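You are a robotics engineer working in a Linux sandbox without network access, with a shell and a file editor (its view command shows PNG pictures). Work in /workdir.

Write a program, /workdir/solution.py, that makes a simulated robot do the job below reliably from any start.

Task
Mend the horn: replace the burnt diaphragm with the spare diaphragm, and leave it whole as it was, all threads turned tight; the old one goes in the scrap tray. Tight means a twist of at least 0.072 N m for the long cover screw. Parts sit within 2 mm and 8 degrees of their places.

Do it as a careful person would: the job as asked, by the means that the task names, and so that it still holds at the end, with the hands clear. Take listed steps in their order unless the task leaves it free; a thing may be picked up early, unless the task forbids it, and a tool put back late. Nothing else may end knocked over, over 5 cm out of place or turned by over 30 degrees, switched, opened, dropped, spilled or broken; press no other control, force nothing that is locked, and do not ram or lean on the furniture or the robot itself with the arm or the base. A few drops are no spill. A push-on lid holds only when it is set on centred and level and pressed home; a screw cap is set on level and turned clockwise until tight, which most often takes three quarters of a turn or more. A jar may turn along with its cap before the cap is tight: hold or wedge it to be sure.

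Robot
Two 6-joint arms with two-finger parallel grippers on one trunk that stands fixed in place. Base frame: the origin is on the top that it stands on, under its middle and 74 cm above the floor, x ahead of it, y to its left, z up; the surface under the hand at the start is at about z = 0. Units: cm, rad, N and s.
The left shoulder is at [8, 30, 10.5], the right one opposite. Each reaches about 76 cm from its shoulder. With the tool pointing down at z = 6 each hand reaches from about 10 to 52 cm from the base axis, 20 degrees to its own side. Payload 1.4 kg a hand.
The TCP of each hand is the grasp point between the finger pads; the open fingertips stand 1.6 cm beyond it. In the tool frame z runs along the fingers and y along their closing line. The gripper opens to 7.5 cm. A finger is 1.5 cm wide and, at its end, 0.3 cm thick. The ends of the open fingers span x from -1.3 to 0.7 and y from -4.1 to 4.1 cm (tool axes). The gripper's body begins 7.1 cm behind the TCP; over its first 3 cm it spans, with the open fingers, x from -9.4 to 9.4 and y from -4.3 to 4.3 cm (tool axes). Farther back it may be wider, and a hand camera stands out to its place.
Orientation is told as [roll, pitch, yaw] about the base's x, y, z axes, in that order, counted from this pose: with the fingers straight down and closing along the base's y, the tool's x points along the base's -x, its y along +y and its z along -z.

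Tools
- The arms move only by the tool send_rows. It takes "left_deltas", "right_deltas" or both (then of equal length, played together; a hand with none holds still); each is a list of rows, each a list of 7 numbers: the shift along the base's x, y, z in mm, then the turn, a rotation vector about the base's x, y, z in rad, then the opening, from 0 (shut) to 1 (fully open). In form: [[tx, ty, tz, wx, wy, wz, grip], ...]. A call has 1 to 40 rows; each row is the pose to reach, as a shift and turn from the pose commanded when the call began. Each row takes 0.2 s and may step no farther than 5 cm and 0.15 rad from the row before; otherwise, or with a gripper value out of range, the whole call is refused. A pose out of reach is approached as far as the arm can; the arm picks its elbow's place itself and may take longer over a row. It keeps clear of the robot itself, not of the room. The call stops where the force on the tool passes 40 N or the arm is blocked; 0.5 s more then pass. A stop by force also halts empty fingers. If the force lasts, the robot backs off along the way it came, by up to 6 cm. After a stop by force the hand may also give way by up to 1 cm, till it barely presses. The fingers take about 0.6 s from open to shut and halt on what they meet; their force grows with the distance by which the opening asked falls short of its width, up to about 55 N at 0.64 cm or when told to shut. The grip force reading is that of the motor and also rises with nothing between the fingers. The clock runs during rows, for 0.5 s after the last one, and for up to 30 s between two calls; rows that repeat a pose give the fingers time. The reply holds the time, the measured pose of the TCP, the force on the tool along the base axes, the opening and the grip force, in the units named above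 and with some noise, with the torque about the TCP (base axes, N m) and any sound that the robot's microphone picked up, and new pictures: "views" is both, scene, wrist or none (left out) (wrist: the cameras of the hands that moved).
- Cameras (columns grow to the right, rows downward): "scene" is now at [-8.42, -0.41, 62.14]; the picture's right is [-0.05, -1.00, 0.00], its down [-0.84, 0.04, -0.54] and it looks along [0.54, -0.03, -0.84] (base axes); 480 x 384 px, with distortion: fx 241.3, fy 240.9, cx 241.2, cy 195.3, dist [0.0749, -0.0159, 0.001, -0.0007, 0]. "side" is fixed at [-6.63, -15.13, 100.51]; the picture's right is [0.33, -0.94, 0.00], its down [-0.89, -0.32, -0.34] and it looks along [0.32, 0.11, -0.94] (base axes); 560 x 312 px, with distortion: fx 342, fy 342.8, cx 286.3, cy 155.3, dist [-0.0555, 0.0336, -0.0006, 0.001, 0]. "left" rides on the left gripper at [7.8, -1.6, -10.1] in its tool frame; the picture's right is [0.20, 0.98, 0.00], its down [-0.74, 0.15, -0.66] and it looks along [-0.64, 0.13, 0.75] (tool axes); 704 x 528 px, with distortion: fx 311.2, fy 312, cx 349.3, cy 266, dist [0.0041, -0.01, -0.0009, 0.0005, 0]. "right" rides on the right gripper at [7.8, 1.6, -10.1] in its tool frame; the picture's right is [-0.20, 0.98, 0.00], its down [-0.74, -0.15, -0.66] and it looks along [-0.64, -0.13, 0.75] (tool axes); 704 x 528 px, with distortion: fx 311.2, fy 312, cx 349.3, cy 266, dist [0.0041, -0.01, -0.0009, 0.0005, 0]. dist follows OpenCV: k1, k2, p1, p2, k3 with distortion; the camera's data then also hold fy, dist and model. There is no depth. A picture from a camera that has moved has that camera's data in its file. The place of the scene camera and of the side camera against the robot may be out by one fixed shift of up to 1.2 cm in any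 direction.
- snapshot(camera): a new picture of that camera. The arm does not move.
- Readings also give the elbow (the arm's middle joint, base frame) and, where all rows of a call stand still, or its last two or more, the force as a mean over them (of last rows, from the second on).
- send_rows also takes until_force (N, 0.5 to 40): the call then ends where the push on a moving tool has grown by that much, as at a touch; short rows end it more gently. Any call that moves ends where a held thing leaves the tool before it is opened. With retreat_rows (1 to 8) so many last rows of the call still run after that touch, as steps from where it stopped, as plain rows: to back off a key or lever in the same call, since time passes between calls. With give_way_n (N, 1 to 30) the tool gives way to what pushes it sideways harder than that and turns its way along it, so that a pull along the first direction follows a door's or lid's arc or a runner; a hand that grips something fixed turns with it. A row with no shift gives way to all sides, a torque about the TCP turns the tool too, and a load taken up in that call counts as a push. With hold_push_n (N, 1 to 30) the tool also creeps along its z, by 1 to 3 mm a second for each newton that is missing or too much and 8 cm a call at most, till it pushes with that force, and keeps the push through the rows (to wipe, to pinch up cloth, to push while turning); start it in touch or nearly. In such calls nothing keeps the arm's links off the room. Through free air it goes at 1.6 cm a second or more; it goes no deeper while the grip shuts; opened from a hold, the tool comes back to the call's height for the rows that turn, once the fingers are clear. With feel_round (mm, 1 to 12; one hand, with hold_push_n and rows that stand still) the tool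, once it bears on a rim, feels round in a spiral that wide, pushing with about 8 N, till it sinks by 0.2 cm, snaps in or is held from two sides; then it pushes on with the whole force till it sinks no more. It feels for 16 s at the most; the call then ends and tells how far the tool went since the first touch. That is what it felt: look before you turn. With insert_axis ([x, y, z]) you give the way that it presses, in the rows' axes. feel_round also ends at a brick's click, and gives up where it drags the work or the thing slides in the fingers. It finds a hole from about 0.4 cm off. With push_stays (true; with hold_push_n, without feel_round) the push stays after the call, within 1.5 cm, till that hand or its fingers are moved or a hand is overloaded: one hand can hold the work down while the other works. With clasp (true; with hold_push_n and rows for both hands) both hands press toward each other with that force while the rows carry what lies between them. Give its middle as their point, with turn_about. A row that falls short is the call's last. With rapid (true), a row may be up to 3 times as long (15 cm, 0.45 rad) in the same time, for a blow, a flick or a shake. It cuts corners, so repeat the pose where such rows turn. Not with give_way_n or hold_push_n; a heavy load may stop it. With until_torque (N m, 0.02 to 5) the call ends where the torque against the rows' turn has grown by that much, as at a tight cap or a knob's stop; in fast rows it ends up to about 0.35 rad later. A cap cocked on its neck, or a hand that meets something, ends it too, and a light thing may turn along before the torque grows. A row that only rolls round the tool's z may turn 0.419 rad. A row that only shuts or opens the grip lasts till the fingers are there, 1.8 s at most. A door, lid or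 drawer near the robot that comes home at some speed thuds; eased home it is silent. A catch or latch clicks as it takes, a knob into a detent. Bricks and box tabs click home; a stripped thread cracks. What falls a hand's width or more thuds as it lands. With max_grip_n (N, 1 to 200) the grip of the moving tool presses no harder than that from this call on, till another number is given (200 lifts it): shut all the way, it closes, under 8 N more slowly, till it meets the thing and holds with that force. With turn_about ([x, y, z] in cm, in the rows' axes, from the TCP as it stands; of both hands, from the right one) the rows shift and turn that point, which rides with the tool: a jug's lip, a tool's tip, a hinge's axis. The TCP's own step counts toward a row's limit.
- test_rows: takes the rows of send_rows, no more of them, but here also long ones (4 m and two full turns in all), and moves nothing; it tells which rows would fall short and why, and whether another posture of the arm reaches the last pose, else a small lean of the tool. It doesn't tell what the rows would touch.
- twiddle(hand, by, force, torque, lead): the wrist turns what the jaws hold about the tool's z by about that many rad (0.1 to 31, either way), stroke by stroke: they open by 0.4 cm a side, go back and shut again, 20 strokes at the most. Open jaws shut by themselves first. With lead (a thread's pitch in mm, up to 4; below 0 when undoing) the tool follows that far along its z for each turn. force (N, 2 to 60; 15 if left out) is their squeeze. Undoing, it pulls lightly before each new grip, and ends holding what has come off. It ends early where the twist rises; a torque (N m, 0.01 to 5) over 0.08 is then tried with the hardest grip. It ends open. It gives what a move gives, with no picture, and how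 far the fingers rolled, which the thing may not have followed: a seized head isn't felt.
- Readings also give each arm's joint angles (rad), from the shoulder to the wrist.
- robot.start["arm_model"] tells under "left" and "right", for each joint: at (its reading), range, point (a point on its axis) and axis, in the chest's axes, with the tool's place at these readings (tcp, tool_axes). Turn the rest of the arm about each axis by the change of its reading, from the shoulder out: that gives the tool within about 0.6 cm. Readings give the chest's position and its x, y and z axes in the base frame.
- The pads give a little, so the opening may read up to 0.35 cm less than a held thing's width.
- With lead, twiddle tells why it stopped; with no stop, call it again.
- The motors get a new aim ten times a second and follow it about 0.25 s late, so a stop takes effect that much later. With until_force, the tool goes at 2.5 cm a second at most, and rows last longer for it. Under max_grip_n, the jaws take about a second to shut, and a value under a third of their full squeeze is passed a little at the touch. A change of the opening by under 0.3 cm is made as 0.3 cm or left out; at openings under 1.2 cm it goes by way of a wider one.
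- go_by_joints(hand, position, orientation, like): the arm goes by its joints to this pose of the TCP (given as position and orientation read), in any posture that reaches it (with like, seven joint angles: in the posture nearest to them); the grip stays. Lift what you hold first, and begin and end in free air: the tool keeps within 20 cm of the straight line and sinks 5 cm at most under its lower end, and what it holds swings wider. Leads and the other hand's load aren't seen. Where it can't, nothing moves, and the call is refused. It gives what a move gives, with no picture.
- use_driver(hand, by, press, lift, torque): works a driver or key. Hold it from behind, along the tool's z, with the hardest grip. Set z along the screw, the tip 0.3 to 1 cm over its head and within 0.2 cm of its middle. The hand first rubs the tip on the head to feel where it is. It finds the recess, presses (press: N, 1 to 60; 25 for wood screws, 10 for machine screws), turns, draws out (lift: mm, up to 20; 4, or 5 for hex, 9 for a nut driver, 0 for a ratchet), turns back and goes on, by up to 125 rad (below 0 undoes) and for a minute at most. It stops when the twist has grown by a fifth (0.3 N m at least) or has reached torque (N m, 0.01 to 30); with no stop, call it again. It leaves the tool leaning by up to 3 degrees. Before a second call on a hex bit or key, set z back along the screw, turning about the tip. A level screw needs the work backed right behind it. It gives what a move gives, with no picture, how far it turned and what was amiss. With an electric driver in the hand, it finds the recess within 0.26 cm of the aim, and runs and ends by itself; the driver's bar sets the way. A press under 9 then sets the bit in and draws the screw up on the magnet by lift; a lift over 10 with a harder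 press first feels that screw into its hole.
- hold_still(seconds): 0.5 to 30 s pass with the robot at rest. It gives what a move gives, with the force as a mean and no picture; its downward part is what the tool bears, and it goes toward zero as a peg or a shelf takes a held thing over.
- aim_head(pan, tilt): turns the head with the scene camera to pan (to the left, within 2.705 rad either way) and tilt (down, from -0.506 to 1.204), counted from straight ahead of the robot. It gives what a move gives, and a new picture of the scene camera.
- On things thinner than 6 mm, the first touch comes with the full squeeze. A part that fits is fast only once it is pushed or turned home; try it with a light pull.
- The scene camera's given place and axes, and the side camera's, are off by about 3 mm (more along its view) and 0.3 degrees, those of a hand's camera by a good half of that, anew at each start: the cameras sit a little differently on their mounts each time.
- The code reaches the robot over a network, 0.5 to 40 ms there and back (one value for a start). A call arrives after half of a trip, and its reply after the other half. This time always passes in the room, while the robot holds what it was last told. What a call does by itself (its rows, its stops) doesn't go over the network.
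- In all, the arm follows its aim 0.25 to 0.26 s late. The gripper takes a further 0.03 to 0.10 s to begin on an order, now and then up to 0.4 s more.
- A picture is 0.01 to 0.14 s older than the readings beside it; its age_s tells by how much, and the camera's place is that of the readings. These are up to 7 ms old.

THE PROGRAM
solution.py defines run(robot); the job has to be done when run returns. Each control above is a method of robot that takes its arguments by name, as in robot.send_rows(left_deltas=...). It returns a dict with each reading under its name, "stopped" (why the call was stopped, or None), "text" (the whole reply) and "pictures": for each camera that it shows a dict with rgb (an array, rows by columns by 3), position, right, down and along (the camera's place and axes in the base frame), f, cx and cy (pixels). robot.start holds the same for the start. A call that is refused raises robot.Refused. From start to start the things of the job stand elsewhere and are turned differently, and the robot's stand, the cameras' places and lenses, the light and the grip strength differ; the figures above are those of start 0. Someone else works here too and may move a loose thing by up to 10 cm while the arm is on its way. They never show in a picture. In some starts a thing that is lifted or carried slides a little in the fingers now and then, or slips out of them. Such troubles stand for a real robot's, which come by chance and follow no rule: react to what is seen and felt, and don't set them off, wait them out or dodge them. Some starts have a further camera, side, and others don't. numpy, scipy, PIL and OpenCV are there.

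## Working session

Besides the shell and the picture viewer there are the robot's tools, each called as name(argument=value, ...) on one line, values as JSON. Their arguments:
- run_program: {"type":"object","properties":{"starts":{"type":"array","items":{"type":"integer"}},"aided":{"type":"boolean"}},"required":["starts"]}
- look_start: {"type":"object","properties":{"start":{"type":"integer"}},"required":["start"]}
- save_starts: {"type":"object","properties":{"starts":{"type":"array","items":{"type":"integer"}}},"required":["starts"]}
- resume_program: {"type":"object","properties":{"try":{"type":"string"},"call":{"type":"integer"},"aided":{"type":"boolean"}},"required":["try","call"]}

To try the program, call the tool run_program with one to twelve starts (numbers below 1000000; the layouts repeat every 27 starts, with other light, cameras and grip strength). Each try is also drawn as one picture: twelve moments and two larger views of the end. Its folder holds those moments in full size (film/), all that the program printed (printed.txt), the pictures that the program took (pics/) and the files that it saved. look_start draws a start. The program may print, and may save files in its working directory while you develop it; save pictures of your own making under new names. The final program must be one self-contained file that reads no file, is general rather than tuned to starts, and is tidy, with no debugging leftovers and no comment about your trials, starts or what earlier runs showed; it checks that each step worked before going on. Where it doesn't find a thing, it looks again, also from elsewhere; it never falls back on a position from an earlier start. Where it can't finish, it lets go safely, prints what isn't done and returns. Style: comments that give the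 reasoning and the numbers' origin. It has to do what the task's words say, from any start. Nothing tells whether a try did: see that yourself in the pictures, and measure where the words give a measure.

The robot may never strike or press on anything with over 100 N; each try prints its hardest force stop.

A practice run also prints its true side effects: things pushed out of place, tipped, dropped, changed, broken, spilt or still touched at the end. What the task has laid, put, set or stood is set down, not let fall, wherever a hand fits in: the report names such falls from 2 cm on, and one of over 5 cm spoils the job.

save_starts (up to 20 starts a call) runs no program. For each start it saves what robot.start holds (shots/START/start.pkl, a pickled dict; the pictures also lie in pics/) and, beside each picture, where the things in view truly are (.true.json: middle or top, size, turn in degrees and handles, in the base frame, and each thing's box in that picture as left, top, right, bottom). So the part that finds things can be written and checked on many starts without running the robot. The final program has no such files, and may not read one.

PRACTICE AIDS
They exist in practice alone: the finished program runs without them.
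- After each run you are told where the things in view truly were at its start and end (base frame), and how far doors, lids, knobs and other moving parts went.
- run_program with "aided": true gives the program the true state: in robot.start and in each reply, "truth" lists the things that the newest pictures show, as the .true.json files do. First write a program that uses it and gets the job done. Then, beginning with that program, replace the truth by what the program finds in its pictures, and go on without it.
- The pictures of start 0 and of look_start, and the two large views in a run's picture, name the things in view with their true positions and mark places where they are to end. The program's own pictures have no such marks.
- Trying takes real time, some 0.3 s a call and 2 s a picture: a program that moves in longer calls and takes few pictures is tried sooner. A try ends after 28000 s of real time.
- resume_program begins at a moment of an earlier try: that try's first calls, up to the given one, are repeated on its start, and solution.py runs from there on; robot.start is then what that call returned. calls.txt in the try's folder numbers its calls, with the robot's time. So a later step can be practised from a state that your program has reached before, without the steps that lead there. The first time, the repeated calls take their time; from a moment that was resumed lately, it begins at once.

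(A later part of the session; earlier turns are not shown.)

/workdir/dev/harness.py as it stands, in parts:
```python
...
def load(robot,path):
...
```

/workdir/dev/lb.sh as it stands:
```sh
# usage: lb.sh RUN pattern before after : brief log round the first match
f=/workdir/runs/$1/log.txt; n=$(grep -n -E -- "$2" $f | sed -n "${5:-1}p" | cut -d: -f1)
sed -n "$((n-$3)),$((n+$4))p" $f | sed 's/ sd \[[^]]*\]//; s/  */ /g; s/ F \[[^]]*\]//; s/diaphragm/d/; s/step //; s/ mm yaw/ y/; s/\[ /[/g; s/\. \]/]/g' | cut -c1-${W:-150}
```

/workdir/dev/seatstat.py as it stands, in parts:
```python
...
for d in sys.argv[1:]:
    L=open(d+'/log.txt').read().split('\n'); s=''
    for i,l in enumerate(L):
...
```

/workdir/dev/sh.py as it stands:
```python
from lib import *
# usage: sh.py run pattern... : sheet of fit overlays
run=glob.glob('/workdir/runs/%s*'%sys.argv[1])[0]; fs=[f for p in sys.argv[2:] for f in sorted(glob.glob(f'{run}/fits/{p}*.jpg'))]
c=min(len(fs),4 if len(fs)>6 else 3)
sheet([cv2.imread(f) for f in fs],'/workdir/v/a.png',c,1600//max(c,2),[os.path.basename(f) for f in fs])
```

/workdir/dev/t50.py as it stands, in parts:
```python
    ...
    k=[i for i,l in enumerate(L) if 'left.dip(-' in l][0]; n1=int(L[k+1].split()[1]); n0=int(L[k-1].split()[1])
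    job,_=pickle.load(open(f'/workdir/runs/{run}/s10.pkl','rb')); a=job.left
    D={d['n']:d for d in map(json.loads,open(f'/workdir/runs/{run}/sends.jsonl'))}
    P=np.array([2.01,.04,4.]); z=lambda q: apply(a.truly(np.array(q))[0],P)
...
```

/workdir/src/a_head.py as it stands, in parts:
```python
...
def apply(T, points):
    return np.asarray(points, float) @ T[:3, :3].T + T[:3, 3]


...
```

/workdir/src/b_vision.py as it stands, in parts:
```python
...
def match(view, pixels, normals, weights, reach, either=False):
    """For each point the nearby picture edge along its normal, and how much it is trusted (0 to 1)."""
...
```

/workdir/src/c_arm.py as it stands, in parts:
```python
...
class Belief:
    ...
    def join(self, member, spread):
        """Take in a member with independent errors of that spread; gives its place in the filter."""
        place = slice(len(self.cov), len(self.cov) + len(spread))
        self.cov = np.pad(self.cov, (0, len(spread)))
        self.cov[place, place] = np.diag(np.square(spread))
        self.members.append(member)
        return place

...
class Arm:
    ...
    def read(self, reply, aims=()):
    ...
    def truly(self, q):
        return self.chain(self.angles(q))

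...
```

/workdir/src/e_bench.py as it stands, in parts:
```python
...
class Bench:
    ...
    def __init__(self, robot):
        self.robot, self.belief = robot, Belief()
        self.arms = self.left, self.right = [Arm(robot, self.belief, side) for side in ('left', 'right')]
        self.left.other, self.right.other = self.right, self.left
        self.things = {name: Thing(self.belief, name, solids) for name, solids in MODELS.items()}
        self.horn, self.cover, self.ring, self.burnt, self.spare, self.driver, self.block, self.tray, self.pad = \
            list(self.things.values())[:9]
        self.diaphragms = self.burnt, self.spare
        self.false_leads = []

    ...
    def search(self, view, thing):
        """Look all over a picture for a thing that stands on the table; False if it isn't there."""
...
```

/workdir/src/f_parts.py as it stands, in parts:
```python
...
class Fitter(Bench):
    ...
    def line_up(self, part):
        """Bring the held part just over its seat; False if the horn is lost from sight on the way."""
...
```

```bash
cd /workdir && bash dev/lb.sh 057_start21 "line_up.cover" 0 20 | grep -v "l horn"; cd dev; cat ts.py | head -20
```

```text
 > line_up(cover) #302 t521
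 . 304 l cover 0.86/152 [-0.2 0.3 0.1 0.3 0.2 0.2] ERR [0.8 3.1 -0.5] y 1 tilt 0
 . 306 l cover 0.84/133 [-0.1 0.1 0. 0.1 0.1 -0] ERR [1.5 2.8 0.4] y 1 tilt 1
 . 308 l cover 0.82/117 [0.1 -0.1 -0. -0. -0. -0] ERR [-0.5 2.8 -0.3] y 1 tilt 0
 = left.settle([37.41 -9.23 13.01], (0.06,0.06,0.12), 0.01, [1.92 0. 4]) True at [37.4 -9.25 13.02] w 3.90 calls 5
 .M 314 l cover 0.83/119 [-0.5 -0. -0.3 0.8 1.6 -0.2] ERR [0.2 2.8 -0.2] y 0 tilt 2
 = left.settle([37.33 -9.16 13.01], (0.06,0.06,0.12), 0.01, [1.96 -0.04 4.01]) True at [37.38 -9.18 13.07] w 3.90 calls 4
 . 319 l cover 0.84/121 [-0.1 -0. 0. -0. 0. -0] ERR [-0.3 2.4 -0.4] y 0 tilt 0
 < line_up True
 = left.grip(5.40) None at [37.48 -9.26 13.22] w 5.40 calls 1
 = left.dip(3) 0.21 at [37.35 -9.1 16.02] w 5.40 calls 3
 . 324 l cover 0.83/150 [0.6 -0.4 -0.1 0.2 0.3 1] ERR [0.1 2.4 -0] y 0 tilt 0
 = left.grip(7.50) None at [37.41 -9.19 16.03] w 7.50 calls 1
 = sits(cover) True [0.6 -0.4 -0.1 0.2 0.3 0.6]
 < seat True
import pickle,glob,sys,numpy as np
# ts.py RUN from to : true cover and screws (relative to cover) per picture, only on change
run,a,b=sys.argv[1],int(sys.argv[2]),int(sys.argv[3]); last=None; seen=set()
for f in sorted(glob.glob(f'/workdir/runs/{run}/fits/*.pkl')):
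    n=int(f.split('/')[-1][:3])
    if not a<=n<=b or n in seen: continue
    seen.add(n); T=pickle.load(open(f,'rb'))['truth'] or []
    C=[t for t in T if 'blue' in t['name']]; S=[t for t in T if t['name']=='long cover screw']
    if not C: continue
    c=C[0]; s='cover %s t%s y%.0f | '%(c['centre'],c.get('tilt'),c['yaw'])+' '.join('%s t%s'%((np.array(t['centre'])-c['centre']).round(1).tolist(),t.get('tilt')) for t in S)
    if s!=last: print(n,s)
    last=s
```

```bash
cd /workdir/dev; python ts.py 057_start21 304 326; python ts.py 057_start21 345 400 | head -5; python sh.py 057_start21 314_cover 319_cover 324_cover
```

```text
304 cover [38.0, -10.1, 14.8] t0 y-90 | [-2.5, 3.5, -0.8] t0 [-2.4, -3.6, -0.8] t0
306 cover [38.0, -10.0, 12.1] t1 y-90 | [-2.5, 3.5, -0.8] t1 [-2.4, -3.7, -0.9] t1
308 cover [38.2, -10.0, 10.8] t0 y-90 | [-2.5, 3.5, -0.8] t0 [-2.5, -3.6, -0.8] t0
314 cover [38.2, -10.1, 10.6] t2 y-90 | [-2.4, 3.5, -0.7] t2 [-2.5, -3.4, -0.8] t2
319 cover [38.3, -10.0, 10.7] t0 y-90 | [-2.4, 3.5, -0.8] t0 [-2.5, -3.5, -0.8] t0
324 cover [38.3, -10.0, 9.8] t0 y-89 | [-2.5, 3.6, -0.4] t0 [-2.5, -3.5, -0.4] t0
345 cover [38.3, -10.0, 9.8] t0 y-89 | 
350 cover [38.3, -10.0, 9.8] t0 y-89 | [7.4, 0.6, -9.5] t85 [-2.5, 3.6, -0.4] t0 [-2.5, -3.5, -0.4] t0
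355 cover [38.3, -10.0, 9.8] t0 y-89 | [-2.5, 3.6, -0.4] t0 [-2.5, -3.5, -0.4] t0
358 cover [38.3, -10.0, 9.8] t0 y-89 | [7.4, 0.6, -9.5] t85 [-2.5, 3.6, -0.4] t0 [-2.5, -3.5, -0.4] t0
375 cover [38.3, -10.0, 9.8] t0 y-89 | [7.4, 0.6, -9.5] t85 [-2.5, 3.5, -0.4] t0
```

View /workdir/v/a.png

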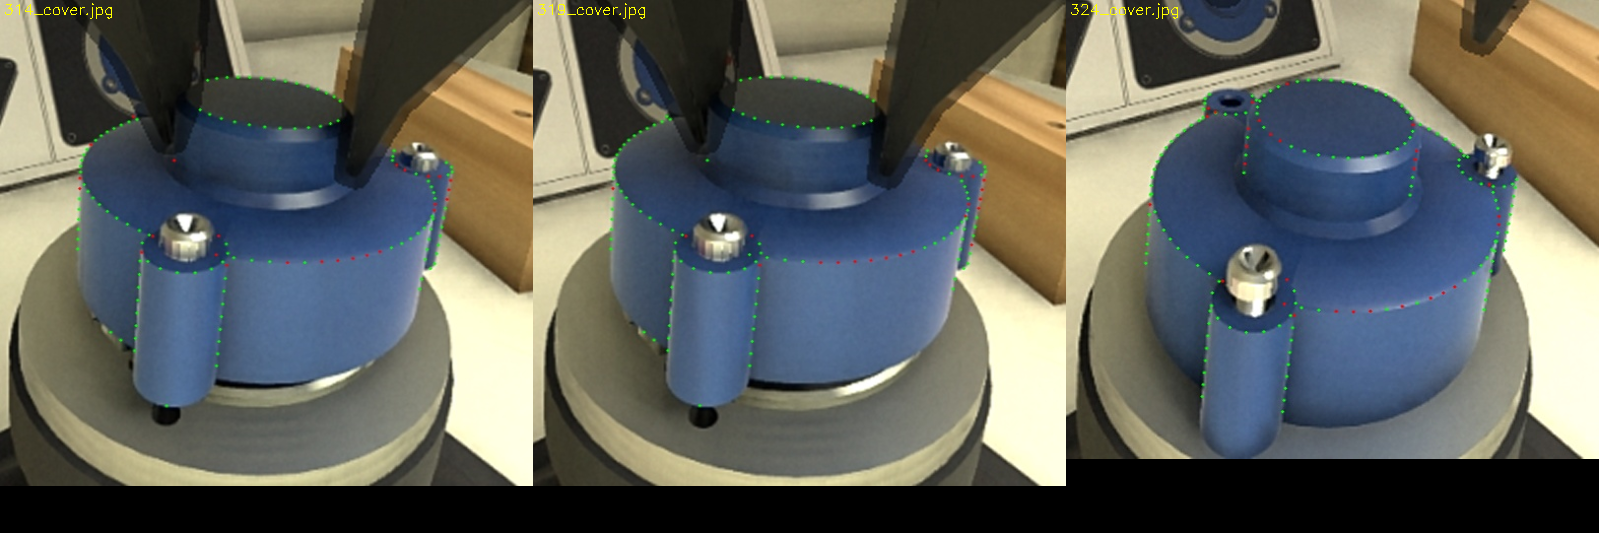

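```bash
cd /workdir/dev; cat > lugs.py <<'EE'
# lugs.py RUN... : heights and offsets of the three lugs at each send during the cover's line-up
from harness import *
import re
for run in sys.argv[1:]:
    D=f'/workdir/runs/{run}'; L=open(D+'/log.txt').read(); L=L[L.index('> line_up(cover)'):]; L=L[:L.index('< line_up')]
    ns=[int(x) for x in re.findall(r' (\d+) l cover',L)]; job,_=pickle.load(open(D+'/s10.pkl','rb')); a=job.left
    S={d['n']:d for d in map(json.loads,open(D+'/sends.jsonl')) if d['side']=='left'}
    print(run,'M' if '.M' in L else '')
    for n in range(ns[2],ns[-1]+2):
        if n in ns:
            c,h=[pickle.load(open(D+'/fits/%03d_%s.pkl'%(n,x),'rb'))['fit'] for x in('cover','horn')]; a.errors=np.array(S[n]['err']); P0=a.truly(np.array(S[n]['q']))[0]; loc=a.mount@c; H=P0@a.mount@h
        T=inv(H)@a.truly(np.array(S[n]['q']))[0]@loc
        print('  ',n,'*' if n in ns else ' ',' '.join('z%.1f d%.1f'%(10*(apply(T,[*b,0])[2]-PLATE),10*np.linalg.norm(apply(T,[*b,-.5])[:2]-b)) for b in BOLTS))
EE
python lugs.py 057_start21 057_start24 057_start19 057_start26
```

```text
057_start21 M
   308 * z9.3 d1.0 z9.9 d1.0 z9.5 d0.9
   309   z5.1 d0.3 z5.7 d0.4 z5.2 d0.3
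   310   z5.8 d0.4 z6.2 d0.2 z5.7 d0.4
   311   z6.1 d0.4 z6.4 d0.5 z5.9 d0.3
   312   z6.0 d0.6 z6.4 d0.4 z6.1 d0.5
   313   z8.1 d0.6 z8.3 d0.3 z8.1 d0.4
   314 * z6.6 d1.7 z8.9 d1.2 z7.7 d1.7
   315   z6.3 d0.9 z7.7 d0.9 z6.8 d0.7
   316   z5.4 d0.5 z6.8 d0.4 z6.1 d0.7
   317   z5.4 d0.5 z6.8 d0.4 z6.1 d0.7
   318   z8.1 d1.0 z8.6 d0.6 z8.7 d0.7
   319 * z8.2 d0.9 z8.7 d0.5 z8.8 d0.6
   320   z8.3 d2.0 z8.6 d1.7 z8.8 d1.5
057_start24 M
   488 * z9.9 d1.8 z11.0 d1.8 z10.0 d1.8
   489   z5.4 d1.7 z6.4 d1.5 z5.3 d1.5
   490   z5.7 d1.6 z7.0 d1.6 z6.3 d1.8
   491   z5.9 d1.7 z7.1 d1.8 z6.3 d1.9
   492   z6.2 d1.6 z7.2 d1.6 z6.6 d1.7
   493   z6.1 d1.7 z7.1 d1.7 z6.5 d1.8
   494   z6.2 d1.6 z7.2 d1.6 z6.6 d1.7
   495   z6.3 d1.3 z7.2 d1.4 z6.7 d1.4
   496   z6.7 d1.3 z7.5 d1.3 z7.1 d1.2
   497   z6.5 d1.2 z7.4 d1.3 z7.0 d1.4
   498   z6.4 d1.3 z7.3 d1.4 z6.9 d1.5
   499 * z7.7 d1.1 z4.1 d1.2 z7.1 d0.7
   500   z7.2 d1.4 z3.6 d1.3 z6.7 d0.9
057_start19 
   397 * z9.4 d0.8 z10.1 d0.7 z9.5 d0.8
   398   z6.0 d1.0 z6.7 d1.0 z6.0 d0.9
   399   z7.1 d0.8 z7.4 d0.8 z7.1 d0.8
   400 * z6.9 d0.4 z7.2 d0.4 z6.9 d0.4
   401   z6.7 d1.0 z6.9 d1.1 z6.6 d1.2
057_start26 
   422 * z10.6 d1.3 z10.9 d1.3 z10.3 d1.3
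   423   z8.3 d1.3 z8.6 d1.1 z8.1 d1.1
   424   z8.2 d0.7 z8.5 d0.6 z8.2 d0.5
   425   z8.2 d0.6 z8.5 d0.5 z8.2 d0.4
   426   z7.0 d1.2 z7.1 d1.1 z7.2 d1.2
   427   z6.6 d0.8 z6.6 d0.8 z6.6 d0.9
   428   z6.9 d0.5 z6.8 d0.6 z6.9 d0.6
   429 * z7.0 d0.5 z6.8 d0.4 z7.0 d0.4
   430   z7.1 d0.9 z6.8 d1.0 z7.1 d1.0
```

```bash
cd /workdir; python - <<'EE'
import glob,re
import numpy as np
for f in sorted(glob.glob('runs/0[345]*/log.txt')):
    if f[5:8] in('055','056'): continue
    held=None; out=[]
    for l in open(f):
        if '< pick True' in l: held=1
        if re.search(r'grip\([57]\.|grip\(6',l): held=None
        m=re.match(r'\s*[.X][ wM] (\d+) (\w) ([a-z ]+) [\d.]+/\d+ step \[([^]]*)\]',l)
        if m:
            v=np.array(m.group(4).split(),float); n=m.group(3)
            if (held and n in('ring','cover','spare diaphragm','burnt diaphragm') and (abs(v[2])>1.5 or abs(v[4])>3)) or (n=='driver' and m.group(2)=='r' and int(m.group(1))>70 and l.strip()[1]=='M'): out.append('%s %s %s'%(m.group(1),n[:5],v.tolist()))
    if out: print(f[5:-8],'; '.join(out))
EE
sed -n '209,300p' runs/057_start24/log.txt | sed 's/ sd \[[^]]*\]//; s/  */ /g; s/diaphragm/d/; s/; the commanded.*//; s/ mm yaw/ y/; s/step //' | cut -c1-140 | sed -n '40,92p'
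```

```text
038_start7 367 drive [10.7, 0.6, -3.1, -0.1, -4.3, 1.5]
046_start23 34 spare [-0.0, 0.9, -2.7, -0.9, -0.1, -0.0]
053_start11 205 ring [-0.2, -0.1, -2.8, 0.6, 1.6, -0.0]; 485 drive [7.4, -0.0, -4.1, 0.1, -2.7, -0.2]
053_start32 372 cover [2.2, -2.2, -0.4, -3.7, -3.5, 1.5]
054_start12 440 drive [5.9, -0.0, -5.6, -0.1, -2.0, 0.3]; 553 drive [7.5, 0.0, -3.7, 0.0, -2.1, 0.1]
054_start8 260 burnt [2.1, -2.0, -1.7, 1.0, -2.4, 3.9]
057_start24 508 drive [7.7, -0.4, -2.8, -0.1, -2.7, 0.8]
057_start25 413 ring [3.0, -0.8, 9.1, 0.0, -4.0, -0.0]; 419 ring [-1.8, 0.0, -9.5, -1.0, 4.3, 0.0]; 544 ring [0.1, -0.4, 2.1, 0.7, -0.3, 0.0]
 !! STOPPED 277 send_rows stopped in row 7 (left hand): the held thing left the tool
 ## 277 stopped in row 7 (left hand): the held thing left the tool
the ring slipped out of the left hand; looking for it
> recover(ring) #277 t435
 = left.grip(7.50) None at [ 32.56 -12.46 19.89] w 7.50 F [0.0, 0.4, 1.1] calls 1
 = left.dip(3) -0.25 at [ 32.17 -11.81 23.15] w 7.50 F [1.5, -2.0, 0.9] calls 3
 > inspect(ring, left) #281 t441
 > hunt(ring) #281 t441
 > overview() #281 t441
 = search(view, ring) False 
 . 287 l horn 0.97/166 [-2.8 -0.9 -4.2 0.3 0.2 -0.3] ERR [ 5.4 10.6 -0.6] y 2 tilt 0
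 = search(view, ring) True [26.72 -0.93 0. ] yaw 5 ERR [ 0.2 10.7 -0.5] y 99 tilt 180
 . 289 l ring 0.69/134 [ 0.9 -0.5 0.8 -0.5 0.1 -0. ] ERR [ 1.1 10.3 0.2] y 99 tilt 180
> inspect(ring, left) #289 t465
 . 290 l ring 0.69/134 [-0. 0. 0. -0. 0. 0.] ERR [ 1.1 10.3 0.2] y 99 tilt 180
> park_part(ring) #290 t466
 = waiting_place(ring, [9]) (left h-0.00 t-0.20,[33.64 41.69 0. ]) 
 > pick(ring, left h-0.00 t-0.20) #290 t466
 = left.grip(7.50) None at [27.77 -1.49 7.78] w 7.50 F [0.6, -0.4, 0.4] calls 1
 . 293 l ring 0.60/89 [-0.7 1.5 0. 0.4 0.2 3.1] ERR [ 0.7 10.8 0.6] y 102 tilt 180
 . 295 l ring 0.62/93 [-0.7 0.6 0.3 0.2 0.1 -1.7] ERR [ 0.7 11.4 1. ] y 100 tilt 180
 . 297 l ring 0.51/79 [ 0. 0.4 -0. 0. 0.1 -0.1] ERR [ 0.5 11.5 1.1] y 100 tilt 180
 = left.settle([27. -0.82 2.58], (0.15,0.15,0.10), 0.03) True at [27.14 -0.96 2.66] w 7.50 F [-1.0, 1.8, 0.2] calls 1
 = left.grip(0) None at [27.14 -0.98 2.69] w 5.35 F [0.0, 0.2, -0.2] calls 3
 = left.dip(3) 0.07 at [27.51 -1.35 5.71] w 5.35 F [1.5, -1.4, 0.0] calls 3
 . 305 l ring 0.70/138 [-3.8 -1.5 0.2 0.6 -0.5 -0.2] ERR [ 2.1 10.7 2.1] y 91 tilt 175
 < pick True
 > set_down(left, [33.64 41.69 0. ]) #305 t491
 ## 306 the left forearm leant on something, up to 16 N
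 ## 307 the left forearm leant on something, up to 13 N
 . 307 l ring 0.74/142 [ 0. -0. -0. -0.2 0. 0. ] ERR [-11.9 21.9 3. ] y 92 tilt 170
 ## 308 the left forearm leant on something, up to 35 N
 ## 308 hardest press of base, trunk or arm so far: 35 N
 !! STOPPED 309 send_rows stopped in row 6 (left hand): the arm was blocked
 ## 309 the left forearm leant on something, up to 35 N
 ## 309 hardest press of base, trunk or arm so far: 35 N
 ## 309 stops so far: 1
 ## 309 stopped in row 6 (left hand): the arm was blocked
 = left.dip(-4.62) 4.57 at [34.92 40.67 7.13] w 5.35 F [-0.9, -1.7, -0.7] calls 1
 ## 310 the left forearm leant on something, up to 12 N
 ## 310 hardest press of base, trunk or arm so far: 35 N
 ## 310 stops so far: 1
 = left.grip(7.50) None at [34.96 40.72 7.16] w 7.45 F [4.0, -4.3, 0.1] calls 1
 ## 311 the left forearm leant on something, up to 18 N
 ## 311 hardest press of base, trunk or arm so far: 35 N
 ## 311 stops so far: 1
 !! STOPPED 312 send_rows stopped in row 2 (left hand): the arm was blocked
 ## 312 the left forearm leant on something, up to 16 N
 ## 312 hardest press of base, trunk or arm so far: 35 N
 ## 312 stops so far: 2
 ## 312 stopped in row 2 (left hand): the arm was blocked
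 = left.dip(3.50) 0.65 at [33.78 40.77 9.67] w 7.45 F [-0.1, -0.6, -0.4] calls 2
 ## 313 hardest press of base, trunk or arm so far: 35 N
```

```bash
cd /workdir; ls runs/057_start24/film | head -20; ls runs/057_start24/pics | grep -E "scene|side"; python - <<'EE'
import cv2,glob,numpy as np
f=sorted(glob.glob('/workdir/runs/057_start24/film/*'))
a=cv2.imread('/workdir/runs/057_start24/film.png'); print(a.shape)
cv2.imwrite('/workdir/v/a.png',cv2.resize(a,None,fx=1300/a.shape[1],fy=1300/a.shape[1],interpolation=cv2.INTER_AREA))
EE
```

```text
00_0s.png
01_37s.png
02_81s.png
03_138s.png
04_190s.png
05_264s.png
06_366s.png
07_477s.png
08_629s.png
09_780s.png
10_917s.png
11_1064s.png
000_scene.json
000_scene.png
000_side.json
000_side.png
012_scene.json
012_scene.png
287_scene.json
287_scene.png
325_scene.json
325_scene.png
(1000, 1280, 3)
```

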